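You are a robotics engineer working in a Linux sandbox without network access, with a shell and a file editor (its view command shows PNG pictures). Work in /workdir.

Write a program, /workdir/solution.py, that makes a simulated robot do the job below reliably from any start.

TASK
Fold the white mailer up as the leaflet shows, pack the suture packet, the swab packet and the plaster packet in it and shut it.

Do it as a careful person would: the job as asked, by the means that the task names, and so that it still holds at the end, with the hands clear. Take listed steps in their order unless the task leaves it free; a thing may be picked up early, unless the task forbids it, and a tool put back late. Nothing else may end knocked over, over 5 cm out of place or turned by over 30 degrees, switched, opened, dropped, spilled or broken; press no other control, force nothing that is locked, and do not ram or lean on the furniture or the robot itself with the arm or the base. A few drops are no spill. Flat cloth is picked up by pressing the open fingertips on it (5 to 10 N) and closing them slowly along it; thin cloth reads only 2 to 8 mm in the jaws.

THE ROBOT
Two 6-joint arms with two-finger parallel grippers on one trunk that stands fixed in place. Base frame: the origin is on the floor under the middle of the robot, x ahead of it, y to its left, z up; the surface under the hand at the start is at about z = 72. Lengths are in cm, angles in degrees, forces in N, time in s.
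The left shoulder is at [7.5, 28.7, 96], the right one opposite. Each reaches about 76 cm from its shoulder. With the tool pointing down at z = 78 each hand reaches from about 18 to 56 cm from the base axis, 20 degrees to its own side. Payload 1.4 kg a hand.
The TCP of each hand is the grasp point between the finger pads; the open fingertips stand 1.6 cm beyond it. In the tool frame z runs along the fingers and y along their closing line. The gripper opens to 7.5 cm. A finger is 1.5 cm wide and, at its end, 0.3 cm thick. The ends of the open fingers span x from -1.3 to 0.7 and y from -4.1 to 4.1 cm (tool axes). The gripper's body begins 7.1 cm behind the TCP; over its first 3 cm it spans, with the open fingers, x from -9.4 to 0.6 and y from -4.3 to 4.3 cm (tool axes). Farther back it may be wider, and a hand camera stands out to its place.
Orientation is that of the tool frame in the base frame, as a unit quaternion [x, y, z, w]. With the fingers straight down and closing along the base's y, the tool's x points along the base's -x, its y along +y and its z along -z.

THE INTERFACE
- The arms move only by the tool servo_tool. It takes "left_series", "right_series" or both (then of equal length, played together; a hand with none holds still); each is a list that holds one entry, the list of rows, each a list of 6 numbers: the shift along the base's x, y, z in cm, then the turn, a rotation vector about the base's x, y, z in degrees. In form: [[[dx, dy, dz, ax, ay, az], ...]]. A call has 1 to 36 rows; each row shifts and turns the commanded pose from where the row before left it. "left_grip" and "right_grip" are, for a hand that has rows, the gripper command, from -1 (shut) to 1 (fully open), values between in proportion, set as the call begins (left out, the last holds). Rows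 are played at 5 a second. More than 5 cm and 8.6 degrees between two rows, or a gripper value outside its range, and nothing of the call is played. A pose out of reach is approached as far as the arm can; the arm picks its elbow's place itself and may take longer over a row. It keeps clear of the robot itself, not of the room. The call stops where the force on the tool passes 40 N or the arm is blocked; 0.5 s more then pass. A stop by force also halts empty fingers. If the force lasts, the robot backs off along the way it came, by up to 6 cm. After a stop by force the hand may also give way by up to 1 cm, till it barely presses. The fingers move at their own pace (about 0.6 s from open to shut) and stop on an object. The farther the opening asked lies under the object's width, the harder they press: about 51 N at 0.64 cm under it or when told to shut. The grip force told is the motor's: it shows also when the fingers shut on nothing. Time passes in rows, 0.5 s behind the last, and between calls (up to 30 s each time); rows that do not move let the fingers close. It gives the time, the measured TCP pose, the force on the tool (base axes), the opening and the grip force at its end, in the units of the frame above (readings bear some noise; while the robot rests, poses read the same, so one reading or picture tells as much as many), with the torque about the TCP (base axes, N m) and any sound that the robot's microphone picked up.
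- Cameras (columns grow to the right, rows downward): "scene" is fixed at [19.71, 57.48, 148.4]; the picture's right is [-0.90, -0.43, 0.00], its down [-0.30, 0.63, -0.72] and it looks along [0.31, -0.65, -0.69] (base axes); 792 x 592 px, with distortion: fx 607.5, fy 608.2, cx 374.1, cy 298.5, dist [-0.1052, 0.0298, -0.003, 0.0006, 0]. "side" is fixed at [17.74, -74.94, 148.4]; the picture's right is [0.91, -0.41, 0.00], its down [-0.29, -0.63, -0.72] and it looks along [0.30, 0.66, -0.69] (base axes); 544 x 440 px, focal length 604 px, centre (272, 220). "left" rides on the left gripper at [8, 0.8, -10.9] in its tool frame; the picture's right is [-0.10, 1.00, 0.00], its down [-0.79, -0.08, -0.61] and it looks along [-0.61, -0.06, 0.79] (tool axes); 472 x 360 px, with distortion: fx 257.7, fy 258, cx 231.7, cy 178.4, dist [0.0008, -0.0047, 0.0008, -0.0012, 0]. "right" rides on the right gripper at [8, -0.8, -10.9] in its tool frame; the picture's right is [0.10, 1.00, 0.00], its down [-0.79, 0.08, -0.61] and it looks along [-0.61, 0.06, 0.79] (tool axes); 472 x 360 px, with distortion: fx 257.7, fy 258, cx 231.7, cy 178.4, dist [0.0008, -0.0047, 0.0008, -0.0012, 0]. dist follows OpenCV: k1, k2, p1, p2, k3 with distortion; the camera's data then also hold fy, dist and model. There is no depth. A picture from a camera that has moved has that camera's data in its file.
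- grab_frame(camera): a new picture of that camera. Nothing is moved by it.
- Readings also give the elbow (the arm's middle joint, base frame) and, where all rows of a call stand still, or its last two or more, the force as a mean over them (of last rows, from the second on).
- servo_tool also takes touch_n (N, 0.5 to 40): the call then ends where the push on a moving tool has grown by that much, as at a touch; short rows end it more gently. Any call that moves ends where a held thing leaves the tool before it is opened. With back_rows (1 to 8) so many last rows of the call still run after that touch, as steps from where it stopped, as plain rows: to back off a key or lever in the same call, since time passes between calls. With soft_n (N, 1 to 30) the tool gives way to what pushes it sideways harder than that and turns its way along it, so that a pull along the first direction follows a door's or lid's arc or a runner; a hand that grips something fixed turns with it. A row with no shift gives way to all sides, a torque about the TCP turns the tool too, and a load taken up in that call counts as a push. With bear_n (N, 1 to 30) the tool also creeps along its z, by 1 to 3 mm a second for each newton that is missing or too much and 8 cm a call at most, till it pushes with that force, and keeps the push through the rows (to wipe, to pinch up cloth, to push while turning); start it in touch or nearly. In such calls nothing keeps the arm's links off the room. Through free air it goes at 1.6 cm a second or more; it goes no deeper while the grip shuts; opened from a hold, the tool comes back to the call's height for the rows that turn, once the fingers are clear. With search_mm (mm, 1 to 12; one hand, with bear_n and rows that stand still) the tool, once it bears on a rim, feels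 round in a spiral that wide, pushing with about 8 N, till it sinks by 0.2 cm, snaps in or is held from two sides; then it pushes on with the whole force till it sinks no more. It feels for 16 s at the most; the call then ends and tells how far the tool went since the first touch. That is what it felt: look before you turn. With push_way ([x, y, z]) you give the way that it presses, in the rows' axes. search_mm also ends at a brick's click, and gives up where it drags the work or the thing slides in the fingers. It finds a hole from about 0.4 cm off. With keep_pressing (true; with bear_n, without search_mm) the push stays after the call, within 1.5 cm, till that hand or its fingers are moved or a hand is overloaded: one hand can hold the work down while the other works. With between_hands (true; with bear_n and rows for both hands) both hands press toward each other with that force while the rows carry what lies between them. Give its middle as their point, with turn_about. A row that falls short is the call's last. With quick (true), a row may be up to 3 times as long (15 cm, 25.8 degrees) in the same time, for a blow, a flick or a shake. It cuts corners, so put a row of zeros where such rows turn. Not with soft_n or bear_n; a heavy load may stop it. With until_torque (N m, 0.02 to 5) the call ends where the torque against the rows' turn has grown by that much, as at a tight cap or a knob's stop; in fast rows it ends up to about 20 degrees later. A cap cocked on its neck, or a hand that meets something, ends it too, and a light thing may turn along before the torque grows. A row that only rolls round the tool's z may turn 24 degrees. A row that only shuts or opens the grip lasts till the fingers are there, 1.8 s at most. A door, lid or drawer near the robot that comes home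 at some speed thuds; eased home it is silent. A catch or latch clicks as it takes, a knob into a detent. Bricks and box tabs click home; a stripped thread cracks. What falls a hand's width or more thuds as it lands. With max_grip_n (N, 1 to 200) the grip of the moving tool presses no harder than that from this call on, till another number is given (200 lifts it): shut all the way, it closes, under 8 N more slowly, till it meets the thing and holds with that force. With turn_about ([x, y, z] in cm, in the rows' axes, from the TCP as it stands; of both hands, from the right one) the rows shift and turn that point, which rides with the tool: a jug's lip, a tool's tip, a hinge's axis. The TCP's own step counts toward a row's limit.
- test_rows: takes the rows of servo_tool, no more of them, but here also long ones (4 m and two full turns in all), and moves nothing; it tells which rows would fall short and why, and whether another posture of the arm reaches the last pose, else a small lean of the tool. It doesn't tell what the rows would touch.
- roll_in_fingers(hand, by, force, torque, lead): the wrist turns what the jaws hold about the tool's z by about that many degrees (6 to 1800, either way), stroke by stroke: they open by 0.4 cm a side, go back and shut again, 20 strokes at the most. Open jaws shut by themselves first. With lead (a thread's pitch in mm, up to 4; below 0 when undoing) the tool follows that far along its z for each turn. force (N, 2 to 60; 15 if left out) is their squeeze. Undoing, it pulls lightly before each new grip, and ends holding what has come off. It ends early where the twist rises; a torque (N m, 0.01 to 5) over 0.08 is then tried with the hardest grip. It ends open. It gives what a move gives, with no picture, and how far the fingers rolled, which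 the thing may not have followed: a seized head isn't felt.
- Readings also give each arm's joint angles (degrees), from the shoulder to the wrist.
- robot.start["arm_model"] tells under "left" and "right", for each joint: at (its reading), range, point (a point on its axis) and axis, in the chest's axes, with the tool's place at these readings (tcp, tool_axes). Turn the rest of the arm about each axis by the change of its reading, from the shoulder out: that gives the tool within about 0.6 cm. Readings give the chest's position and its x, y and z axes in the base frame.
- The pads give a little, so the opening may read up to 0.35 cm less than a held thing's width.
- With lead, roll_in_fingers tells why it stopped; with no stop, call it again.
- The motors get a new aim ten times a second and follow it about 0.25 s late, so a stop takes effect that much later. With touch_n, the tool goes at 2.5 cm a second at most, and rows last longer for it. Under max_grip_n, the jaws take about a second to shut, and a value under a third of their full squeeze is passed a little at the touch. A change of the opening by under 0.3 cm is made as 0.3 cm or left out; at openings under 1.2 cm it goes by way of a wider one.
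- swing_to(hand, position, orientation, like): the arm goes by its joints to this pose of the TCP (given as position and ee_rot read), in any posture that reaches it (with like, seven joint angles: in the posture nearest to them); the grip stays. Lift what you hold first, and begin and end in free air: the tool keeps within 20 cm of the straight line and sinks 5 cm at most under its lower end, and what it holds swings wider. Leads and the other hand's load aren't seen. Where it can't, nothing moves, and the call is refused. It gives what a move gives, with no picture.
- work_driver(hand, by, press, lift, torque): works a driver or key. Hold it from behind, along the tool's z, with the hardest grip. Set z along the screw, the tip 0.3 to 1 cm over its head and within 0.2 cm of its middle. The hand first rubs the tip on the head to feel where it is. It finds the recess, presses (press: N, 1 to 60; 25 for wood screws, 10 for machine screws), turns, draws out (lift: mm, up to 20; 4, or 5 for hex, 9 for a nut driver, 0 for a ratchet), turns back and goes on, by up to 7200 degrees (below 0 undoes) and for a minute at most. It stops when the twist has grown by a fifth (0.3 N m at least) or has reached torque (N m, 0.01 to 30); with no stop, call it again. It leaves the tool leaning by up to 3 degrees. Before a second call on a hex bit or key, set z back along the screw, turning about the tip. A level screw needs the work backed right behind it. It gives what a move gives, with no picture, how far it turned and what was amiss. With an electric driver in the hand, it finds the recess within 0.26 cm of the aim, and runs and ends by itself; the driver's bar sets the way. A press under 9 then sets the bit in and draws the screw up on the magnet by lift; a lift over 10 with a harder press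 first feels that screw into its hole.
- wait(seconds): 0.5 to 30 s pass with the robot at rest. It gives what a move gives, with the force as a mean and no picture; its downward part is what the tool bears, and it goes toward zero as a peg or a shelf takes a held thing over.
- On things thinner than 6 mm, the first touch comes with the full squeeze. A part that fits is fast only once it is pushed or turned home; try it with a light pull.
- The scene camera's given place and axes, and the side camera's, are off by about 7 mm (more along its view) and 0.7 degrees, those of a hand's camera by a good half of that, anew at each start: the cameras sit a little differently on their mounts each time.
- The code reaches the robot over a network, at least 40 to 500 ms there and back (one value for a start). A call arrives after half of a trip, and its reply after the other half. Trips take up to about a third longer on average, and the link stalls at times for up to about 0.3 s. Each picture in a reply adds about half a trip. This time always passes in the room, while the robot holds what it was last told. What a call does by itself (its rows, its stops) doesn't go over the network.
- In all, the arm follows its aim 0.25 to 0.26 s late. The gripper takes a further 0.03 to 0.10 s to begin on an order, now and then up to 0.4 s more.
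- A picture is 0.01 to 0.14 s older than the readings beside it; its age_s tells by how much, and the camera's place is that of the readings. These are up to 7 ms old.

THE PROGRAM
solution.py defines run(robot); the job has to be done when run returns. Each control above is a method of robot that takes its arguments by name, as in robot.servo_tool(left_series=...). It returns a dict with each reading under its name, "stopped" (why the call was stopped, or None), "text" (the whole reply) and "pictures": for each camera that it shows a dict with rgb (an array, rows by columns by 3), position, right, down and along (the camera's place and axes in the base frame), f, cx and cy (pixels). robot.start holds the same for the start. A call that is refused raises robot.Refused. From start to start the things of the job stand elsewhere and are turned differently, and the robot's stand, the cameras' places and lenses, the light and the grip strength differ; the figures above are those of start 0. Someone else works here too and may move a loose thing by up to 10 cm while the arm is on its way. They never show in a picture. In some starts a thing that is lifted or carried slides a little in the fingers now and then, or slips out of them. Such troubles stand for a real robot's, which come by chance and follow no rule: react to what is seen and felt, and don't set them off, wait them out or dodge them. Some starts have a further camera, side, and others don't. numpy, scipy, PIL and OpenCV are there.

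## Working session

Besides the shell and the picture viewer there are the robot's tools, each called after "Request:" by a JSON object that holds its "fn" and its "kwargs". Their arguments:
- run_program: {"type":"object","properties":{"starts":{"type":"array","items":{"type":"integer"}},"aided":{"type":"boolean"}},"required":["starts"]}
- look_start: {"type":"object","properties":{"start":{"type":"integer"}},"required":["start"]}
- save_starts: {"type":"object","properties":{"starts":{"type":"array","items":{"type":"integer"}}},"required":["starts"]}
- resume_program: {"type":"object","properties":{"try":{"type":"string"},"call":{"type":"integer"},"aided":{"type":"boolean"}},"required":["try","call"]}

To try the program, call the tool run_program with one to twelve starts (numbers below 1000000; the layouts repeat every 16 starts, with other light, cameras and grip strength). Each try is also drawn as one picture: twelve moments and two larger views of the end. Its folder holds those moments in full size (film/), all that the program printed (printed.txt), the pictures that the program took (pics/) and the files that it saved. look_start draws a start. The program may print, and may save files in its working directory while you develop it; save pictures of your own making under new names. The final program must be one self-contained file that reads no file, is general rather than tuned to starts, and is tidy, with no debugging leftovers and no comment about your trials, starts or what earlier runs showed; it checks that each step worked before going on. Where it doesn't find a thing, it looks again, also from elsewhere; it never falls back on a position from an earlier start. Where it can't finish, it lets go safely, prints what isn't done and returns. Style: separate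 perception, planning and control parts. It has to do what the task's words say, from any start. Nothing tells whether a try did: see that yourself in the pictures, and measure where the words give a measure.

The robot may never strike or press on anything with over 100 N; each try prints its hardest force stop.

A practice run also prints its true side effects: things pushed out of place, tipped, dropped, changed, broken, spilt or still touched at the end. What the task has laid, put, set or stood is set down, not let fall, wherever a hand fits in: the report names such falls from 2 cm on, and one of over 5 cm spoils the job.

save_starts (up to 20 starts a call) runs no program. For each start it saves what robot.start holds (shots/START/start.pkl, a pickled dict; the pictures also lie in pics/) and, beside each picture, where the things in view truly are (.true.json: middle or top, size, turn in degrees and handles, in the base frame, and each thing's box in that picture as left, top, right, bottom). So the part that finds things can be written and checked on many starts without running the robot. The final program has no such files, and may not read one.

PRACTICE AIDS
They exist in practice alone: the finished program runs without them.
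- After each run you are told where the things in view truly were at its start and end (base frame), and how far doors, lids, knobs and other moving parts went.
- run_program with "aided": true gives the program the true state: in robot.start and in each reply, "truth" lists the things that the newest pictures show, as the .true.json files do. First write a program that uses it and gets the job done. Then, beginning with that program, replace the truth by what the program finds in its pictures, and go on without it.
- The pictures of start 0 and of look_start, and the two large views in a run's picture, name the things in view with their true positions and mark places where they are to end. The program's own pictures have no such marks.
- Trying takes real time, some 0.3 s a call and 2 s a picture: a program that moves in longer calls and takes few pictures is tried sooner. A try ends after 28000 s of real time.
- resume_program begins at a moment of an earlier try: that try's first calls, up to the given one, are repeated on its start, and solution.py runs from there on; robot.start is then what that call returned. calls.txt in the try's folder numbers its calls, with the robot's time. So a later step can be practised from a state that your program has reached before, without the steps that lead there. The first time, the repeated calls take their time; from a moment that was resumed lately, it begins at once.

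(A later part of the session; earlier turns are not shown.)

```bash
cd /workdir && cat src/30_see*; cat dev/tape.py dev/st.sh dev/lg.sh dev/hist.py dev/views.py dev/load.py dev/mos.py
```

```text
# ======================================================================================
# Perception: cameras, and the mailer's edges in their pictures
# ======================================================================================

class View:
    """A picture and its camera. A hand's view also keeps the arm's readings."""

    def __init__(self, picture):
        self.rgb = np.asarray(picture["rgb"])
        self.lens = np.array([[picture["f"], 0, picture["cx"]],
                              [0, picture.get("fy", picture["f"]), picture["cy"]], [0, 0, 1]])
        self.distortion = np.array(picture.get("dist", np.zeros(5)), float)
        self.position = self.read_position = np.array(picture["position"], float)
        self.axes = self.read_axes = unit([picture["right"], picture["down"], picture["along"]])
        self.read_pose = self.joints = self.moving = None
        self.grey = cv2.GaussianBlur(self.rgb.astype(np.float32).mean(2), (0, 0), 0.6)
        self.blocked = cv2.dilate(np.uint8(cv2.GaussianBlur(self.grey, (0, 0), 2.5) < 70), np.ones((7, 7)))

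    def project(self, points):
        local = (points - self.position) @ self.axes.T
        x, y = np.moveaxis(local[..., :2] / np.maximum(local[..., 2:], 0.5), -1, 0)
        k1, k2, p1, p2, _ = self.distortion
        r2 = np.minimum(x * x + y * y, 2)
        scale = 1 + k1 * r2 + k2 * r2 * r2
        bent = np.stack([x * scale + 2 * p1 * x * y + p2 * (r2 + 2 * x * x),
                         y * scale + 2 * p2 * x * y + p1 * (r2 + 2 * y * y)], -1)
        return bent * np.diag(self.lens)[:2] + self.lens[:2, 2]

    def rays(self, pixels):
        flat = cv2.undistortPoints(np.array(pixels, float).reshape(-1, 1, 2), self.lens, self.distortion)[:, 0]
        return np.c_[flat, np.ones(len(flat))] @ self.axes

    def onto_level(self, pixels, z):
        rays = self.rays(pixels)
        return self.position + rays * (z - self.position[2]) / rays[:, 2:]

    def shows(self, pixels, margin=3):
        return ((pixels >= margin) & (pixels < np.array(self.grey.shape[::-1]) - 1 - margin)).all(-1)

    def move(self, change):
        self.position, self.axes = self.position + change[:3], self.axes @ rotation(change[3:]).T


def sampled(image, pixels, order=1):
    return map_coordinates(image, [pixels[..., 1], pixels[..., 0]], order=order, mode="nearest")


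def edge_samples():
    """Points along all outlines of the flat blank: their panel, place and outward direction."""
    names, points, outward = [], [], []
    for name, panel in PANELS.items():
        for a, b in zip(panel.outline, np.roll(panel.outline, -1, 0)):
            length = np.linalg.norm(b - a)
            for share in (steps(0.3, length - 0.3, 0.45) / length if length > 0.9 else []):
                u, v = a + share * (b - a)
                on_notch, on_tab = u < -11.6 and abs(v) < 1.3, abs(v) > 22.4 and 1.7 < abs(u) < 4
                if not on_notch and not on_tab:
                    names.append(name)
                    points.append((u, v, CARD / 2))
                    outward.append(((b - a)[1] / length, (a - b)[0] / length, 0))
    return np.array([list(PANELS).index(name) for name in names]), np.array(points), np.array(outward)


EDGE_PANEL, EDGE_POINT, EDGE_OUTWARD = edge_samples()


def carried_by(crease, name):
    return name == crease or name != "floor" and carried_by(crease, PANELS[name].parent)


CARRIED = np.array([[carried_by(crease, name) for crease in CREASES] for name in PANELS])


def first_hits(frames, eye, targets):
    """For rays from the eye through the targets: the first panel met (-1: none), and at what share of the way."""
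    nearest, met = np.full(len(targets), np.inf), np.full(len(targets), -1)
    for index, (name, (turn, shift)) in enumerate(frames.items()):
        start, rays = (eye - shift) @ turn, (targets - eye) @ turn
        share = ((CARD if start[2] > CARD / 2 else 0) - start[2]) / np.where(rays[:, 2] == 0, 1e-9, rays[:, 2])
        spots, outline = start[:2] + share[:, None] * rays[:, :2], PANELS[name].outline
        inward = unit(np.roll(outline, -1, 0) - outline) @ [[0, 1], [-1, 0]]
        hit = (share > 0) & (share < nearest) & (spots @ inward.T > (outline * inward).sum(1) - 0.02).all(1)
        nearest[hit], met[hit] = share[hit], index
    return met, nearest


class Outline:
    """The edges of the mailer that a view should show."""

    def __init__(self, view, mailer):
        frames = mailer.panel_frames()
        turns, shifts = (np.array(items) for items in zip(*frames.values()))
        turn, normal = turns[EDGE_PANEL], turns[EDGE_PANEL, :, 2]
        points = np.einsum("nij,nj->ni", turn, EDGE_POINT) + shifts[EDGE_PANEL]
        outward = np.einsum("nij,nj->ni", turn, EDGE_OUTWARD)
        facing = (unit(view.position - points) * normal).sum(1)
        points = points + np.sign(facing)[:, None] * normal * CARD / 2
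        pixels = view.project(points)
        own, _ = first_hits(frames, view.position, points - 0.1 * outward)
        clear = (own == EDGE_PANEL) & (np.abs(facing) > 0.15) & view.shows(pixels)
        clear &= (points - view.position) @ view.axes[2] > 2
        self.on_table = np.ones(len(points), bool)
        for beyond in (0.25, 0.6):
            behind, _ = first_hits(frames, view.position, points + beyond * outward)
            clear &= (behind < 0) | (np.abs((turns[behind, :, 2] * normal).sum(1)) < cosd(30))
            self.on_table &= behind < 0
        along = view.project(points + 0.05 * np.cross(normal, outward)) - pixels
        across = along[clear] @ [[0, 1], [-1, 0]]
        across *= ((view.project(points + 0.05 * outward) - pixels)[clear] * across).sum(1, keepdims=True)
        self.view, self.panel, self.on_table = view, EDGE_PANEL[clear], self.on_table[clear]
        self.points, self.pixels, self.across = points[clear], pixels[clear], unit(across + 1e-12)

    def contrast(self, offsets):
        """How much each point's surroundings look like its edge, at these offsets across it."""
        spots = self.pixels[:, None] + offsets[None, :, None] * self.across[:, None]
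        inner, outer = (sampled(self.view.grey, spots + way * self.across[:, None]) for way in (-0.75, 0.75))
        drop = np.where(self.on_table[:, None], inner - outer, np.abs(inner - outer))
        return drop * (sampled(self.view.blocked, spots, 0) == 0) * (np.maximum(inner, outer) > 100)

    def match(self, span):
        """The offset of the likeliest edge within the span (px) from each point, and whether there is one."""
        offsets = np.arange(-span, span + 0.01, 0.25)
        contrast = self.contrast(offsets)
        best = (contrast * np.exp(-0.5 * (offsets / span) ** 2)).argmax(1)
        return offsets[best], contrast[np.arange(len(best)), best] > np.where(self.on_table, 12, 7)

    def gradients(self, mailer):
        """How the points move across their edges (px) with the mailer's place, its folds and the camera."""
        by_point = np.stack([((self.view.project(self.points + 0.01 * axis) - self.pixels) * self.across).sum(1)
                             for axis in np.eye(3)], 1) / 0.01

        def by_turn(pivot):
            return np.radians(np.cross(self.points - pivot, by_point))

        frames, by_folds = mailer.panel_frames(), []
        for name in CREASES:
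            (turn, shift), panel = frames[name], PANELS[name]
            by_folds.append(by_turn(turn @ [*panel.crease, CARD / 2] + shift) @ turn @ [*panel.axis, 0])
        return (np.c_[by_point[:, :2], by_turn(mailer.origin)[:, 2], np.transpose(by_folds) * CARRIED[self.panel]],
                -np.c_[by_point, by_turn(self.view.position)])


@dataclass
class Fit:
    mailer: Mailer
    support: np.ndarray     # for each panel, how many points of its edges were found
    expected: np.ndarray    # ... and how many should have been in sight
    covariance: np.ndarray  # of the place, the folds and each view's camera

    @property
    def share(self):
        return self.support.sum() / max(self.expected.sum(), 1)


def fit_edges(views, mailer, spans, place=(0, 0), folds=0, camera=(0, 0)):
    """Moves the mailer and the views' cameras, within these spreads, till the edges match the pictures."""
    spread = np.r_[place[0], place[0], place[1], np.broadcast_to(folds, len(CREASES)),
                   np.tile(np.repeat(camera, 3), len(views))] + 1e-4
    own, change = 3 + len(CREASES), np.zeros(len(spread))
    for span in spans:
        rows, misses, support, expected = [], [], np.zeros(len(PANELS)), np.zeros(len(PANELS))
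        for index, view in enumerate(views):
            outline = Outline(view, mailer)
            offsets, found = outline.match(span)
            row = np.zeros((len(offsets), len(spread)))
            row[:, :own], row[:, own + 6 * index:own + 6 * index + 6] = outline.gradients(mailer)
            rows.append(row[found])
            misses.append(offsets[found])
            np.add.at(support, outline.panel, found & (np.abs(offsets) < 1.3))
            np.add.at(expected, outline.panel, sampled(view.blocked, outline.pixels, 0) == 0)
        rows, misses, step = np.vstack(rows), np.concatenate(misses), np.zeros(len(spread))
        for scale in np.array([1, 0.5, 0.3, 0.2, 0.2]) * span:
            weights = 1 / (1 + ((misses - rows @ step) / scale) ** 2) / max(1, scale) ** 2
            covariance = np.linalg.inv(rows.T * weights @ rows + np.diag(spread ** -2))
            step = covariance @ (rows.T @ (weights * misses) - change / spread ** 2)
        change += step
        mailer = Mailer(mailer.x + step[0], mailer.y + step[1], mailer.yaw + step[2],
                        {name: mailer.folds[name] + more for name, more in zip(CREASES, step[3:])})
        for view, move in zip(views, step[own:].reshape(-1, 6)):
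            view.move(move)
    return Fit(mailer, support, expected, covariance)


def aim_roughly(view, mailer, reach=8):
    """Turns a view's camera, by up to `reach` about each axis, to where the mailer's outline fits best."""
    outline = Outline(view, mailer)
    pixels, across = outline.pixels[outline.on_table], outline.across[outline.on_table]
    smooth = cv2.GaussianBlur(view.grey, (0, 0), 3)
    slope = np.dstack(np.gradient(smooth)[::-1]) * (cv2.dilate(view.blocked, np.ones((9, 9))) == 0)[..., None]
    slope /= np.linalg.norm(slope, axis=2, keepdims=True) + 1.5
    rays = (outline.points[outline.on_table] - view.position) @ view.axes.T
    turns = np.array(np.meshgrid(steps(-reach, reach, 0.8), steps(-reach, reach, 0.8), steps(-reach, reach, 2)))
    turns = turns.reshape(3, -1).T
    turned = np.einsum("ni,kij->knj", rays, Rotation.from_rotvec(turns, degrees=True).as_matrix())
    spots = np.rint(turned[..., :2] / turned[..., 2:] * view.lens[0, 0] + view.lens[:2, 2]).astype(int)
    inside = view.shows(spots)
    spots[~inside] = 0
    score = (-(slope[spots[..., 1], spots[..., 0]] * across).sum(2) * inside).sum(1)
    view.move(np.r_[0, 0, 0, turns[score.argmax()] @ view.axes])


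def calibrate_arm(arm, views, blank):
    """Fits an arm's errors to its camera's views of the flat blank; tells how many views agree."""
    for rough in (True, False):
        sightings = []
        for view in views:
            view.position, view.axes = arm.true_camera(view)
            if rough:
                aim_roughly(view, blank)
            fit = fit_edges([view], blank, (16, 12, 8, 5, 3, 3) if rough else (8, 5, 3, 3), camera=(1.5, 4))
            if fit.share > 0.6 and fit.support.sum() > 50:
                sightings.append((view, view.position, view.axes, fit.covariance[-6:, -6:]))
        misfits = arm.calibrate(sightings)
    return np.count_nonzero(misfits < 3)


"""Records every call; on a resumed try, replays the recorded replies first (dev/resume.txt: '<run dir> <call>')."""
from scipy.spatial.transform import Rotation as Rot
import pickle, cv2, numpy as np, os, sys
def pack(r):
    r=dict(r); r['pictures']={c:dict(p,rgb=cv2.imencode('.png',np.ascontiguousarray(p['rgb']))[1]) for c,p in r.get('pictures',{}).items()}; return r
def unpack(r):
    r=dict(r); r['pictures']={c:dict(p,rgb=cv2.imdecode(p['rgb'],1)) for c,p in r['pictures'].items()}; return r
def load(run):
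    out=[]
    with open(f'/workdir/runs/{run}/tape.pkl','rb') as f:
        while True:
            try: out.append(pickle.load(f))
            except EOFError: return out
class Quiet:
    def write(s,t): pass
    def flush(s): pass
class Tape:
    def __init__(s,robot):
        s.robot=robot; s.Refused=robot.Refused; s.old=[]; s.n=0; s.f=open('tape.pkl','wb'); s.out=sys.stdout
        if robot.start.get('t',1)>0:
            run,n=open('/workdir/dev/resume.txt').read().split(); s.old=load(run)[:int(n)+1]; s.start=unpack(s.old[0][2]); sys.stdout=Quiet()
        else: s.start=robot.start
        pickle.dump(('start',{},pack(s.start)),s.f); s.warned=False; s.sum={}
    def __getattr__(s,name):
        def call(**a):
            s.n+=1
            if s.n<len(s.old):
                n0,a0,r=s.old[s.n]
                same=n0==name and a0.keys()==a.keys() and all(np.shape(a0[k])==np.shape(a[k]) and (np.allclose(a0[k],a[k],atol=.02) if not isinstance(a[k],str) else a0[k]==a[k]) for k in a)
                if not same and not s.warned: s.out.write(f'TAPE DIFFERS at call {s.n}\n'); s.warned=True
                if n0!=name: raise RuntimeError(f'tape has {n0} at call {s.n}, not {name}')
                for i,b in enumerate((a0,a)):
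                    for k in b:
                        if k.endswith('series'):
                            p,R=s.sum.get((k,i),(0,Rot.identity()))
                            for row in np.array(b[k][0]): p=p+row[:3]; R=Rot.from_rotvec(row[3:],degrees=True)*R
                            s.sum[k,i]=p,R
                if r.get('stopped'): s.sum={k:v for k,v in s.sum.items() if k[0] not in a}
                if s.n==len(s.old)-1: sys.stdout=s.out
                pickle.dump((n0,a0,r),s.f); return unpack(r)
            for k in a:
                if (k,0) in s.sum and (k,1) in s.sum:
                    (p0,R0),(p1,R1)=s.sum.pop((k,0)),s.sum.pop((k,1)); row=np.array(a[k][0][0])
                    a[k][0][0]=np.r_[row[:3]+p1-p0,(Rot.from_rotvec(row[3:],degrees=True)*R1*R0.inv()).as_rotvec(degrees=True)].tolist()
            r=getattr(s.robot,name)(**a); pickle.dump((name,a,pack(r)),s.f); s.f.flush(); return r
        return call
#!/bin/bash
# st.sh first [last]: only the calls in which the mailer changed, without hand details
/workdir/dev/lg.sh $1 $2 | awk -F'|' '{split($1,a," "); b=a[5]" "a[6]" "a[7]; d=(a[5]-x)^2+(a[6]-y)^2+(a[7]-w)^2/9; f=($2 ~ /=/)?$2:""; s=""; if(match($0,/(sound|stopped|TROUBLE).*/)) s=substr($0,RSTART,90); if(f!=""||d>.8||s!=""){ sub(/<.*/,"",a[3]); printf "%s %s%s%s%s; ",a[1],(a[3]!=p?a[3]" ":""),(d>.8?"["b"]":""),f,s; p=a[3]; if(d>.8){x=a[5];y=a[6];w=a[7]}}} END{print ""}' | sed 's/ \+/ /g; s/ ;/;/g'
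#!/bin/bash
# lg.sh first [last] : log of the newest run
d=${RUN:-$(ls -td /workdir/runs/*/ | head -1)}
awk -v a=${1:-0} -v b=${2:-9999} '($1>=a && $1<=b) || $1 !~ /^[0-9]/' $d/log.txt | grep -v "look<\|swing<locate\|swing<calib\|^cal " | sed 's/follow<//; s/ \+/ /g; s/\[ /[/g; s/ \]/]/g; s/| |/|/' | cut -c1-260
import sys; sys.path.insert(0,'/workdir/dev')
import tape
T=tape.load(sys.argv[1]); names=sys.argv[2:]
for n in names:
    out=[];last=None
    for i,(name,a,r) in enumerate(T):
        for t in r.get('truth') or []:
            if t['name']=='white mailer '+n.replace('_',' ') and 't' in r and (last is None or abs(t['now']-last)>.4): last=t['now']; out.append(f"{i}@{r['t']:.0f}:{last:.1f}")
    print(n,' '.join(out))
"""views of a run with the true mailer at each: list of (call, side/camera, View, Mailer); arms are calibrated from the first 14 hand views"""
from load import *
import tape
def collect(run,cal=True):
    T=[(n,a,tape.unpack(r) if n in('grab_frame','start') else r) for n,a,r in tape.load(run)]; start=T[0][2]; hands={s:Hand(start,s) for s in(1,-1)}; truth={}; out=[]
    for i,(n,a,r) in enumerate(T):
        for t in r.get('truth') or []: truth[t['name']]=t
        if 'left_position' in r:
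            for h in hands.values():
                q=h.joints; h.read(r); d=h.joints-q; h.moving=np.where(np.abs(d)>.3,np.sign(d),h.moving)
        if n=='grab_frame':
            c=a['camera']; v=View(r['pictures'][c]); m=truth['white mailer']; s={'left':1,'right':-1}.get(c,c)
            M=Mailer(*m['centre'][:2],wrapped(m['yaw']+90),{k:truth.get('white mailer '+k,{}).get('now',0.) for k in CREASES})
            if s in hands: h=hands[s]; v.read_pose,v.joints,v.moving=h.read_pose,h.joints,h.moving
            out.append((i,s,v,M))
    if cal:
        for s,h in hands.items():
            own=[o for o in out if o[1]==s]; calibrate_arm(h.arm,[o[2] for o in own[:7]],own[0][3])
            for o in own: o[2].position,o[2].axes=h.arm.true_camera(o[2])
    return out,hands
"""exec the src parts into one namespace for offline tests"""
import glob,sys
sys.path.insert(0,'/workdir/dev')
for _f in sorted(glob.glob('/workdir/src/[0-9]*.py')): exec(compile(open(_f).read(),_f,'exec'),globals())
np.set_printoptions(precision=2,suppress=True,linewidth=200)
def overlay(view,mailer,span=3,k=2):
    im=cv2.resize(view.rgb[:,:,::-1],None,fx=k,fy=k,interpolation=cv2.INTER_CUBIC); o=Outline(view,mailer); off,f=o.match(span)
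    for p,a,b in zip(o.pixels,off,f): cv2.circle(im,tuple(np.int32(((p+.5)*k-.5)*16)),20,(0,200,0) if b and abs(a)<1.3 else (0,0,255),-1,16,4)
    return im
import sys,cv2,numpy as np,os
def mosaic(files,out,cols=3,w=520):
    ims=[]
    for f in files:
        im=cv2.imread(f) if isinstance(f,str) else f
        im=cv2.resize(im,(w,int(w*0.76)),interpolation=cv2.INTER_CUBIC if im.shape[1]<w else cv2.INTER_AREA)
        if isinstance(f,str): cv2.putText(im,os.path.basename(f)[:-4],(4,16),0,0.5,(0,0,255),1)
        ims.append(im)
    while len(ims)%cols: ims.append(ims[0]*0)
    cv2.imwrite(out,np.vstack([np.hstack(ims[i:i+cols]) for i in range(0,len(ims),cols)]))
if __name__=='__main__':
    mosaic(sys.argv[3:],'/workdir/tmp/m.png',int(sys.argv[1]),int(sys.argv[2]))
```

```bash
cd /workdir && cat dev/sim.py; cat dev/geo.py | head -80; ls runs
```

```text
"""Own MuJoCo stand-in of robot + mailer, for designing moves. Sim(start, mailer) acts as `robot`."""
import mujoco, pickle, copy
from load import *
import geo
from scipy.spatial.transform import Rotation as Rot
ST=pickle.load(open('/workdir/shots/10/start.pkl','rb'))
def f(v): return ' '.join(f'{x:.5f}' for x in np.ravel(v))
def short(n): return n.replace('white mailer ','').replace('right ','R').replace('left ','L').replace(' wall','').replace('wall ','').replace('front ear','fe').replace('back ear','be').replace('lid wing','wing').replace(' flap','').replace('outer','out').replace('inner','in')
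def clen(n): return {'front':18.2,'back':18.2,'lid':16.7,'tuck':15.8,'fe':5.5,'be':5.5,'out':10.8,'top':10.3,'in':10.3,'wing':9.5}[short(n).lstrip('LR')]
PACK={'suture':(9.5,4.8),'swab':(7,5.4),'plaster':(8.5,4.2)}
class Sim:
    class Refused(Exception): pass
    def __init__(s,mailer,q0=None,packets={},mu=1.3,lag=.5):
        s.arm={h:Arm(ST,g) for h,g in(('left',1),('right',-1))}; A='';B='';ACT='';EQ=''; s.verts={}
        def mesh(name,v,extra):
            nonlocal A
            A+=f'<mesh name="{name}" vertex="{f(v/100)}"/>'; s.verts[name]=v
            return f'<geom name="{name}" type="mesh" mesh="{name}" {extra}/>'
        for h,a in s.arm.items():
            P=geo.arm_parts(geo.KIN[h],h,a.home,0); on={1:['upper'],2:['fore','elbow'],3:['j4','l4','j5'],4:[],5:['plate','motor','crank','bar','cam']}
            ex=f'contype="2" conaffinity="0" priority="1" mass="0.001" condim="3" friction="{mu}"'
            for i in range(6):
                B+=f'<body name="{h}{i}" gravcomp="1"><inertial pos="{f(a.points[i]/100)}" mass=".05" diaginertia=".001 .001 .001"/><joint name="{h}{i}" pos="{f(a.points[i]/100)}" axis="{f(a.axes[i])}" armature="{STIFFNESS[i]*.002}" damping="{STIFFNESS[i]*.08}" frictionloss="{STIFFNESS[i]*np.radians(FRICTION_LAG[i])*lag}" solreffriction=".004 1" solimpfriction=".99 .999 .001"/>'
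                for k in on.get(i,[]): B+=mesh(f'{h[0]}.{k}',P[k],ex)
                ACT+=f'<position name="{h}{i}" joint="{h}{i}" kp="{STIFFNESS[i]}"/>'
            for sg,n in((1,'fa'),(-1,'fb')):
                B+=f'<body name="{h}{n}" gravcomp="1"><inertial pos="{f(a.tcp/100)}" mass=".03" diaginertia="1e-5 1e-5 1e-5"/><joint name="{h}{n}" type="slide" axis="{f(sg*a.tool[:,1])}" range="0 .0375" armature=".3" damping="20"/>'+''.join(mesh(f'{h[0]}.{n}{j}',P[f'{n}{j}'],ex) for j in range(4))+'</body>'
            B+='</body>'*6; ACT+=f'<position name="{h}g" joint="{h}fa" kp="16000" kv="100" forcerange="-100 100"/>'; EQ+=f'<joint joint1="{h}fa" joint2="{h}fb" solref=".004 1" solimp=".99 .999 .001"/>'
        def panel(n):
            p=PANELS[n]; o=p.outline
            x=f'<body name="{short(n)}">'+('<freejoint name="box"/>' if n=='floor' else f'<joint name="{short(n)}" pos="{f([p.crease[0]/100,p.crease[1]/100,.0015])}" axis="{f([*p.axis,0])}" range="-30 154" armature="2e-5" damping="{clen(n)*3e-4}" stiffness=".5" frictionloss=".001" solreffriction=".004 1" solimpfriction=".99 .999 .001"/>')
            ex='contype="1" conaffinity="3" density="150" friction=".45" condim="3"'
            if short(n) in('Lin','Rin'): o=o-[0,.08]*np.sign(o)*(np.abs(o)>20)
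            if len(o)==4 and 'inner' not in n:
                lo,hi=o.min(0),o.max(0); s.verts[short(n)]=np.array([[*a,z] for a in o for z in(0,.3)])
                x+=f'<geom name="{short(n)}" type="box" pos="{f([*(lo+hi)/200,.0015])}" size="{f([*(hi-lo)/200,.0015])}" {ex}/>'
            else: x+=mesh(short(n),np.array([[*a,z] for a in o for z in(0,.3)]),ex)
            return x+''.join(panel(c) for c in CREASES if PANELS[c].parent==n)+'</body>'
        B+=panel('floor')
        for n,(x,y,yaw) in packets.items():
            L,W=PACK[n]; s.verts[n]=geo.boxv([-L/2,L/2],[-W/2,W/2],[-.8,.8]); B+=f'<body name="{n}" pos="{x/100} {y/100} .728" euler="0 0 {yaw}"><freejoint/><geom name="{n}" type="box" size="{L/200} {W/200} .008" mass=".015" contype="1" conaffinity="3" friction=".5"/></body>'
        s.m=m=mujoco.MjModel.from_xml_string(f'<mujoco><option timestep=".002" integrator="implicitfast" cone="elliptic" impratio="20"/><default><geom solref=".004 1" solimp=".97 .999 .0005"/></default><asset>{A}</asset><worldbody><geom name="table" type="plane" pos="0 0 .72" size="2 2 .1" contype="1" conaffinity="3" friction=".45"/>{B}</worldbody><actuator>{ACT}</actuator><equality>{EQ}</equality></mujoco>')
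        s.d=d=mujoco.MjData(m); adr=lambda n:m.joint(n).qposadr[0]
        s.ja={h:[adr(f'{h}{i}') for i in range(6)] for h in s.arm}; s.ca=np.array([adr(short(n)) for n in CREASES]); s.cj=np.array([m.joint(short(n)).id for n in CREASES]); s.ba=adr('box')
        s.My=np.array([clen(n)*.007 for n in CREASES]); s.rest=np.array([mailer.folds[n] for n in CREASES],float); s.top=np.where(s.rest>0,np.minimum(s.rest/.68+23,154),10.); s.locked=set()
        d.qpos[s.ca]=np.radians(s.rest); d.qpos[s.ba:s.ba+7]=[*mailer.origin/100,cosd(mailer.yaw/2),0,0,sind(mailer.yaw/2)]
        s.q={};s.cmd={};s.g={};s.gt={}
        for h,g in(('left',1),('right',-1)):
            w=parked(g); a=s.arm[h]; s.q[h]=a.solve(w.point,w.turn,np.array(ST[h+'_joint angles'])[JOINTS],TIP,a.limits); s.cmd[h]=a.pose(s.q[h]); s.g[h]=s.gt[h]=7.5
            d.qpos[s.ja[h]]=np.radians(s.q[h]-a.home); d.qpos[adr(h+'fa')]=d.qpos[adr(h+'fb')]=.0375
        s.n=0; s.film=[]; s.touch={}; s.guard=[]; s.tick(); s.start=dict(ST,**s.reply())
    def mailer(s):
        p=s.d.qpos[s.ba:s.ba+7]; R=Rot.from_quat(p[[4,5,6,3]]).as_matrix(); s.tilt=np.degrees(np.arccos(min(1,R[2,2])))
        return Mailer(p[0]*100,p[1]*100,np.degrees(np.arctan2(R[1,0],R[0,0])),dict(zip(CREASES,np.degrees(s.d.qpos[s.ca]))))
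    def tick(s):
        m,d=s.m,s.d; th=np.degrees(d.qpos[s.ca]); s.rest+=.68*np.maximum(th-s.top,0)*(th>25)+.1*np.maximum(th-s.top,0)*(th<=25); s.top=np.maximum(s.top,th)
        k=s.My/np.radians(np.maximum(s.top-s.rest,10)); rest=s.rest.copy(); m.dof_frictionloss[m.jnt_dofadr[s.cj]]=s.My*.07
        for side in(1,-1):
            i=[CREASES.index(part(side,n)) for n in('outer wall','wall top','inner wall')]
            if side not in s.locked and abs(th[i[0]]-90)<7 and abs(th[i].sum()-270)<6: s.locked.add(side); s.sound='click'
            if side in s.locked: k[i]=3; rest[i]=90
        m.jnt_stiffness[s.cj]=k; m.qpos_spring[s.ca]=np.radians(rest)
        for h,a in s.arm.items():
            i=m.actuator(h+'0').id; d.ctrl[i:i+6]=np.radians(s.q[h]-a.home); s.g[h]+=np.clip(s.gt[h]-s.g[h],-.2,.2); d.ctrl[i+6]=s.g[h]/200-(.003 if s.g[h]<.01 else 0)
        mujoco.mj_step(m,d,10)
    def note(s):
        m,d=s.m,s.d; F=np.zeros(6); tot={}
        for i,c in enumerate(d.contact):
            a,b=sorted(m.geom(g).name for g in c.geom); 
            if '.' in b: a,b=b,a
            if '.' in a or s.all and 'table' not in(a,b):
                mujoco.mj_contactForce(m,d,i,F); tot[a+'>'+b]=tot.get(a+'>'+b,0)+np.linalg.norm(F[:3])
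        for k,v in tot.items():
            if v>.05: s.touch[k]=max(s.touch.get(k,0),v)
        s.film.append((s.n,d.qpos.copy()))
        if s.watch and len(s.film)%s.every==0:
            M=s.mailer(); t=' '.join(f'{k}:{v:.1f}' for k,v in tot.items() if v>.05 and k[0] in s.who)
            if t: print('    ',s.n,f'{M.x:.1f} {M.yaw:.1f} T{s.tilt:.0f}',' '.join(f'{short(n)}={v:.0f}' for n,v in M.folds.items() if short(n) in s.watch),t)
    watch=(); every=2; who='l'
    all=False; check=True; avoid=()
    def reply(s,**more):
        r=dict(stopped=None,t=s.d.time,pictures={},**more)
        if getattr(s,'sound',None): r['sound']=s.sound; s.sound=None
        for h,a in s.arm.items():
            q=np.degrees(s.d.qpos[s.ja[h]])+a.home; p,R=a.pose(q)
            r.update({h+'_position':p,h+'_ee_rot':Rot.from_matrix(R).as_quat(),h+'_joint angles':np.insert(q,2,0),h+'_opening':round(s.d.joint(h+'fa').qpos[0]*200,2),h+'_wrist_force':np.zeros(3),h+'_grasp_force':max(0,-s.d.actuator(h+'g').force[0]/2)})
        return r
    def servo_tool(s,max_grip_n=None,**a):
        s.n+=1; s.touch={}; s.guard=[]; H=[h for h in s.arm if h+'_series' in a]; n=len(a[H[0]+'_series'][0]); worst=[(9,),(9,),(9,)]; more={}
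        for h in H:
            if h+'_grip' in a: s.gt[h]=(a[h+'_grip']+1)*3.75
            if max_grip_n: s.m.actuator(h+'g').forcerange=np.array([-2,2])*min(max_grip_n,51)
        for i in range(n):
            q0=dict(s.q); q1=dict(s.q)
            for h in H:
                r=np.array(a[h+'_series'][0][i]); s.cmd[h]=s.cmd[h][0]+r[:3],rotation(r[3:])@s.cmd[h][1]
                q=s.arm[h].solve(*s.cmd[h],s.q[h],np.zeros(3),s.arm[h].limits+[[-2],[2]])
                if q is None: more['out of reach']=1
                else: q1[h]=q
            for t in np.arange(1,11)/10: s.q={h:q0[h]+t*(q1[h]-q0[h]) for h in q0}; s.tick()
            s.note()
            if s.check and (i%3==0 or i==n-1):
                A={h:geo.arm_parts(geo.KIN[h],h,s.q[h],s.g[h]) for h in s.q}
                worst[0]=min(worst[0],geo.nearest(A['left'],A['right'],3),key=lambda x:x[0])
                for h in H: worst[1]=min(worst[1],geo.nearest({k:v for k,v in A[h].items() if k!='upper'},{'beam':geo.BEAM},3),key=lambda x:x[0])
                if s.avoid:
                    B={n:s.verts[n]@s.d.xmat[s.m.geom(n).bodyid[0]].reshape(3,3).T+s.d.xpos[s.m.geom(n).bodyid[0]]*100 for n in s.avoid}
                    for h in H: worst[2]=min(worst[2],geo.nearest({k:v for k,v in A[h].items() if k!='upper'},B,3),key=lambda x:x[0])
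        s.guard=[f'GUARD {w[0]:.1f} {w[1]} {w[2]}' for w in worst if w[0]<2.5]
        for _ in range(25): s.tick()
        s.note(); return s.reply(**more)
    def wait(s,seconds):
        s.n+=1; s.touch={}; s.guard=[]
        for _ in range(int(seconds*50)): s.tick()
        s.note(); return s.reply()
    def picture(s,qpos,eye,at=(0,0,6),f=620,W=400,H=310):
        m=s.m; d=mujoco.MjData(m); d.qpos[:]=qpos; mujoco.mj_kinematics(m,d); parts=[]; c=np.r_[qpos[s.ba:s.ba+2]*100,72]
        for n,v in s.verts.items():
            if n[2:] in('upper','elbow','fore'): continue
            b=m.geom(n).bodyid[0]; col=(200,140,110) if n[:2]=='l.' else (110,180,110) if n[:2]=='r.' else (170,220,255) if n[1:] in('fe','be','wing') else (255,230,200) if n[1:] in('in','top') else (60,60,230) if n in PACK else (250,250,250)
            parts.append((v@d.xmat[b].reshape(3,3).T+d.xpos[b]*100,col))
        return geo.draw(geo.vcam(c+eye,c+at,f,W,H),parts)
    def strip(s,first=0,last=10**9,k=8,eye=(-42,8,34),cols=4,**kw):
        fr=[x for x in s.film if first<=x[0]<=last]; ims=[]
        for i in np.linspace(0,len(fr)-1,k).astype(int):
            im=s.picture(fr[i][1],np.array(eye),**kw); cv2.putText(im,str(fr[i][0]),(4,16),0,.5,(0,0,255),1); ims.append(im)
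        cv2.imwrite('/workdir/tmp/m.png',np.vstack([np.hstack(ims[i:i+cols]) for i in range(0,k,cols)]))
def folds(**k): return {n:k.get(short(n),k.get(short(n).lstrip('LR').replace('in','inn') if short(n)[1:]=='in' else short(n).lstrip('LR'),0.)) for n in CREASES}
def make(mailer,verbose=True,noise=0,seed=0,lag=.5,**kw):
    "a Job on a fresh sim, located by the truth"
    import load
    load.SAG[:]=0; load.FLEX[:]=0; load.BACKLASH[:]=0
    sim=Sim(mailer,lag=1,**kw); job=Job(sim); rng=np.random.default_rng(seed); last={}
    def locate(*a,**k):
        m=sim.mailer(); e=rng.normal(size=3)*noise*[.5,.5,2]; job.mailer=Mailer(m.x+e[0],m.y+e[1],m.yaw+e[2],{n:v+rng.normal()*noise*8 for n,v in m.folds.items()})
    for hand in job.crew.hands.values(): hand.arm.errors[12:15]=rng.normal(size=3)*noise; hand.arm.errors[3:6]=rng.normal(size=3)*noise
    job.locate=locate; locate(); take=job.crew.take
    def logged(r):
        m=sim.mailer(); ch={n:v for n,v in m.folds.items() if abs(v-last.get(n,mailer.folds[n]))>2}; last.update(ch)
        if verbose and (ch or sim.touch or sim.guard): print(f"{sim.n} t{r['t']:.0f} box {m.x:.1f} {m.y:.1f} {m.yaw:.1f}{' TILT%.0f'%sim.tilt if sim.tilt>2 else ''} |",' '.join(f'{short(n)}={v:.0f}' for n,v in ch.items()),'|',' '.join(f'{k}:{v:.1f}' for k,v in sim.touch.items()),*sim.guard,r.get('sound',''))
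        return take(r)
    job.crew.take=logged
    return sim,job

def step(sim,job,label,fn,ok=()):
    "runs fn; prints the state after it, and the hand contacts (max force), those of other parts than fingers marked"
    T={}; G={}; take=job.crew.take; m0=sim.mailer(); top=dict(m0.folds); tilt=[0]; n0=sim.n+1; S=[]
    def logged(r):
        for k,v in sim.touch.items():
            a,b=k.split('>'); k=(a[0] if a[2:4] in('fa','fb') else '!'+a if '.' in a else a)+'>'+b
            if v>T.get(k,(0,))[0]: T[k]=(v,sim.n)
        for g in sim.guard: _,d,*w=g.split(); w='-'.join(w); G[w]=min(G.get(w,(9,)),(float(d),sim.n))
        m=sim.mailer(); tilt[0]=max(tilt[0],sim.tilt); S.extend([r['sound']] if r.get('sound') else []); return take(r)
    job.crew.take=logged; f0=len(sim.film); job.locate()
    try: fn()
    except Trouble as e: print('  TROUBLE',e)
    job.crew.take=take; m=sim.mailer(); Q=np.degrees([q[sim.ca] for _,q in sim.film[f0:]]).reshape(-1,len(CREASES))
    ch=[f'{short(n)}={m.folds[n]:.0f}({lo:.0f}..{hi:.0f})' for n,lo,hi in zip(CREASES,Q.min(0),Q.max(0)) if hi-lo>6] if len(Q) else []
    print(f"{label} [{n0}-{sim.n}] t{sim.d.time:.0f} box {m.x:.1f} {m.y:.1f} {m.yaw:.0f}{' T%d'%tilt[0] if tilt[0]>2 else ''}",*ch,'|',*[f'{k}:{v:.0f}@{n}' for k,(v,n) in T.items() if k not in ok and v>.3],*[f'G:{k}={d}@{n}' for k,(d,n) in G.items()],*S)
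from kin import *
import cv2
from scipy.spatial import ConvexHull
def boxv(x,y,z): return np.array([[a,b,c] for a in x for b in y for c in z],float)
def cyl(a,b,r,n=12):
    a=np.array(a,float);b=np.array(b,float);d=unit(b-a);u=unit(np.cross(d,[.3,.5,.8]));v=np.cross(d,u)
    ring=np.array([r*(u*np.cos(t)+v*np.sin(t)) for t in np.arange(n)*2*np.pi/n]); return np.vstack([a+ring,b+ring])
def finger(sg,op):
    lev=[(1.6,-.85,.25,.24),(0,-2.2,.3,.6),(-2.7,-4.5,.45,1.5),(-5.2,-9.2,.6,2.35),(-7.1,-9.4,.6,2.35)]
    out=[]
    for a,b in zip(lev[:-1],lev[1:]):
        out.append(np.vstack([boxv(l[1:3],[sg*op/2,sg*(op/2+l[3])],[l[0]]) for l in (a,b)]))
    return out
def hand_parts(side,op):
    cy=.8 if side=='left' else -.8
    P={}
    for sg,n in((1,'fa'),(-1,'fb')):
        for i,v in enumerate(finger(sg,op)): P[f'{n}{i}']=v
    P['plate']=boxv([-9.4,.6],[-4.3,4.3],[-7.1,-8.6])
    P['motor']=cyl([-4.4,0,-8.6],[-4.4,0,-19.2],2.9)
    P['crank']=boxv([-9.2,-7],[-1.8,1.8],[-8.6,-12.3])
    P['bar']=boxv([-2,8.5],[cy-.6,cy+.6],[-11.5,-12.7])
    a=np.array([-.61,0,.79]);d=np.array([-.79,0,-.61])
    P['cam']=np.array([[8,cy,-10.9]+a*i+d*j+np.array([0,k,0]) for i in(0,-2.4) for j in(-1.3,1.3) for k in(-1.3,1.3)])
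    return P
def arm_parts(kin,side,q,op):
    p,R,P,A=kin.chain(q); out={k:v@R.T+p for k,v in hand_parts(side,op).items()}
    y=A[3]; zt=np.cross(A[4],y); zt*=np.sign(zt@R[:,2]); x=np.cross(y,zt); x*=np.sign(x@(P[4]-P[3]))
    j5=P[3]+7.4*zt
    out['j5']=cyl(j5+x*3.2,j5+x*9.2,2.9)
    out['l4']=np.array([P[3]+x*i+y*j+zt*k for i,k in((0,-2),(7.5,1),(7.5,5),(0,2.5)) for j in(-3,3)])
    out['j4']=cyl(P[3]-3.3*y,P[3]+3.3*y,3.0)
    f=unit(P[3]-P[2]); n=np.cross(f,y); n*=np.sign(n[2]+1e-6) 
    ff=unit(24.5*f-6*n); nn=unit(6*f+24.5*n)
    out['fore']=cyl(P[2]+6*nn,P[3],3.0); out['elbow']=np.vstack([cyl(P[2]-4.5*y,P[2]+4.5*y,3.5),cyl(P[2]+6*nn+2*ff-4.5*y,P[2]+6*nn+2*ff+4.5*y,3)])
    out['upper']=cyl(P[1],P[2],3.0)
    return out
BEAM=boxv([-7,16],[-43,43],[79.5,87])
def draw(pic,parts,im=None,wire=False,M=None,c=None):
    "parts: list of (verts,colour)"
    im=pic['rgb'][:,:,::-1].copy() if im is None else im
    c0=np.array(pic['position']) if c is None else c
    if wire:
        for v,col in parts:
            if ((v-c0)@np.array(pic['along'])).min()<1: continue
            cv2.polylines(im,[cv2.convexHull(np.int32(project(pic,v,M,c)*16))],True,col,1,16,4)
        return im
    H,W=im.shape[:2]; Z=np.zeros((H,W),np.float32); pic=dict(pic,dist=np.zeros(5))
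    for v,col in parts:
        d=(v-c0)@np.array(pic['along'])
        if d.min()<1: continue
        px=project(pic,v); h=ConvexHull(v,qhull_options='QJ')
        for t,eq in zip(h.simplices,h.equations):
            if eq[:3]@c0+eq[3]<0: continue
            a=px[t]; x0,y0=np.maximum(np.floor(a.min(0)).astype(int),0); x1,y1=np.minimum(np.ceil(a.max(0)).astype(int)+1,[W,H])
            A=np.c_[a,np.ones(3)]
            if x1<=x0 or y1<=y0 or abs(np.linalg.det(A))<.5: continue
            m=np.zeros((y1-y0,x1-x0),np.uint8); cv2.fillConvexPoly(m,np.int32((a-[x0,y0])*16),1,8,4)
            k=np.linalg.solve(A,1/d[t]); z=np.clip(k[0]*np.arange(x0,x1)[None]+k[1]*np.arange(y0,y1)[:,None]+k[2],(1/d[t]).min(),(1/d[t]).max())
            m=(m>0)&(z>Z[y0:y1,x0:x1]); Z[y0:y1,x0:x1][m]=z[m]
            im[y0:y1,x0:x1][m]=np.array(col)*(.62+.38*eq[:3]@unit([-.35,.45,.82]))
    return im
def vcam(pos,at,f=700,W=520,H=400):
    a=unit(np.array(at,float)-pos); r=unit(np.cross(a,[0,0,1])); return dict(position=np.array(pos,float),along=a,right=r,down=np.cross(a,r),f=f,cx=W/2,cy=H/2,rgb=np.full((H,W,3),90,np.uint8))
from scipy.optimize import nnls
def dist(a,b):
    c=a.mean(0); W=1e3
    A=np.zeros((5,len(a)+len(b))); A[:3,:len(a)]=(a-c).T; A[:3,len(a):]=-(b-c).T; A[3,:len(a)]=W; A[4,len(a):]=W
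    x,_=nnls(A,np.array([0,0,0,W,W]),maxiter=500); return np.linalg.norm(A[:3]@x)
def nearest(PA,PB,cut=8):
    best=(cut,None,None)
    sa={k:(v.mean(0),np.linalg.norm(v-v.mean(0),axis=1).max()) for k,v in PA.items()}
    sb={k:(v.mean(0),np.linalg.norm(v-v.mean(0),axis=1).max()) for k,v in PB.items()}
    pairs=sorted((np.linalg.norm(sa[i][0]-sb[j][0])-sa[i][1]-sb[j][1],i,j) for i in PA for j in PB)
    for lb,i,j in pairs:
        if lb>=best[0]: break
        d=dist(PA[i],PB[j])
        if d<best[0]: best=(d,i,j)
    return best
# ---- mailer: flat polygons (u,v), parent, hinge point, hinge axis
002_start4
003_start10
004_start10
005_start10
006_start10
007_start10
008_start10
009_start10
010_start3
011_start10
012_start10
013_start10
014_start10
015_start10
016_start10
017_start10
018_start10
019_start10
019_start26
019_start3
019_start9
020_start0
020_start26
020_start42
020_start7
020_start8
021_start3
022_start3
023_start3
024_start3
025_start3
026_start3
027_start3
028_start3
029_start3
030_start3
031_start3
032_start3
033_start3
034_start3
035_start3
```

View /workdir/start0/pics/000_scene.png

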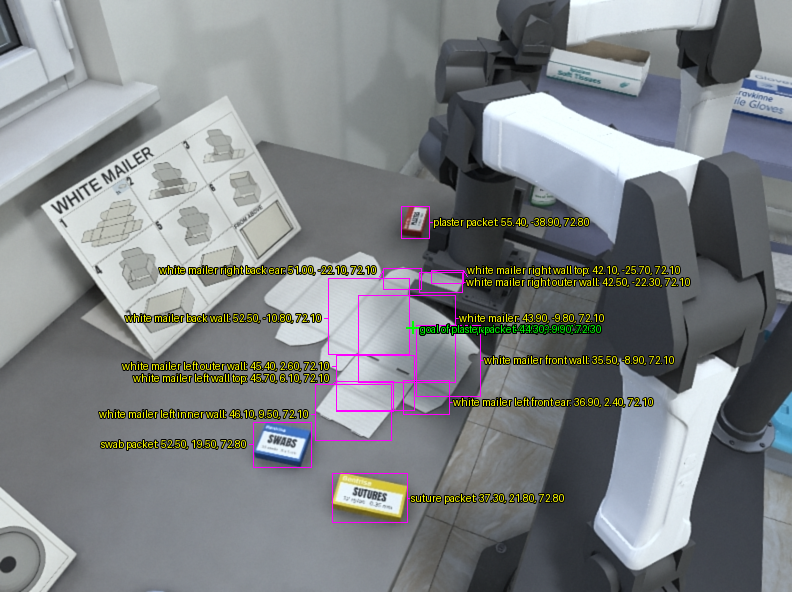

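```bash
cd /workdir && ls runs/035_start3 runs/035_start3/film; dev/st.sh 108 | cut -c1-2500; python3 dev/mos.py 3 520 runs/035_start3/film/0[5-9]* runs/035_start3/film/1* 2>&1 | tail -1
```

```text
runs/035_start3:
calls.txt
film
film.png
log.txt
pics
printed.txt
solution.py
tape.pkl

runs/035_start3/film:
00_0s.png
01_27s.png
02_60s.png
03_95s.png
04_128s.png
05_161s.png
06_207s.png
07_260s.png
08_336s.png
09_452s.png
10_573s.png
11_710s.png
108 pin [37.3 1.6 -3] Rtop=-5 Rin=7; 110 push_along front=128; 111 front=137 Lfe=-4 Rfe=-4 Rin=4; 112 front=81 Lfe=-1 Rfe=-1; 121 pinch_fold back=42 Lbe=13 Rout=-3; 122 back=10 Lbe=0; 130 push_along back=73 lid=9 Rtop=-3 Rin=8; 131 back=123 lid=6 Rout=0 Rin=4; 132 back=143 lid=1 Lbe=-12 Rbe=-12; 133 Lbe=-3 Rbe=-3 Rout=-3; 134 back=78; 138 unpin Rout=0 Rin=13; 146 slide [41.3 -0.2 0] back=76; 154 pin Rin=5; 156 push_along Lfe=98; 157 front=73 Lfe=144; 158 Lfe=77; 164 Lbe=30; 165 back=72 Lbe=26; 166 Lfe=61 Lbe=-4; 168 swing back=60; 171 unpin Rin=13; 178 pin Ltop=-5 Lin=6; 180 push_along front=79 Rfe=102; 181 front=74 Rfe=148; 182 Rfe=80; 188 Rbe=22; 189 Rbe=150; 190 Rbe=80; 196 front=92; 198 swing front=81; 208 unpin Ltop=-1 Lin=14; 218 side_wall front=74 Lfe=77 Lbe=-7 Lout=57 Ltop=6 Lin=32; 219 Lout=62 Lin=30; 220 Lfe=82 Lout=70; 221 Lfe=116 Lout=97 Ltop=28 Lin=54; 222 front=71 Lfe=108 Ltop=37 Lin=67; 223 Lfe=91 Lout=90 Lin=93; 224 Lin=111; 225 Lin=114; 229 grip Lin=110; 230 side_wall Lfe=77 Lout=56 Ltop=19 Lin=67; 238 approach Lout=50 Lin=70; 239 pin Lin=67; 242 side_wall Rout=61 Rtop=5 Rin=26; 243 Rout=65; 244 Rfe=83 Rout=72; 245 Rfe=122 Rbe=107 Rout=99 Rtop=31 Rin=50; 246 Rfe=111 Rbe=105 Rout=97 Rtop=43 Rin=60; 247 Rfe=101 Rbe=97 Rout=94 Rtop=29 Rin=94; 248 Rfe=90 Rbe=90 Rout=89 Rtop=35 Rin=106; 249 Rin=110; 250 Rin=112; 253 grip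 front=69; 254 side_wall Rfe=80 Rout=52 Rtop=20 Rin=66; 255 swing Rbe=80; 256 unpin Lin=65; 
```

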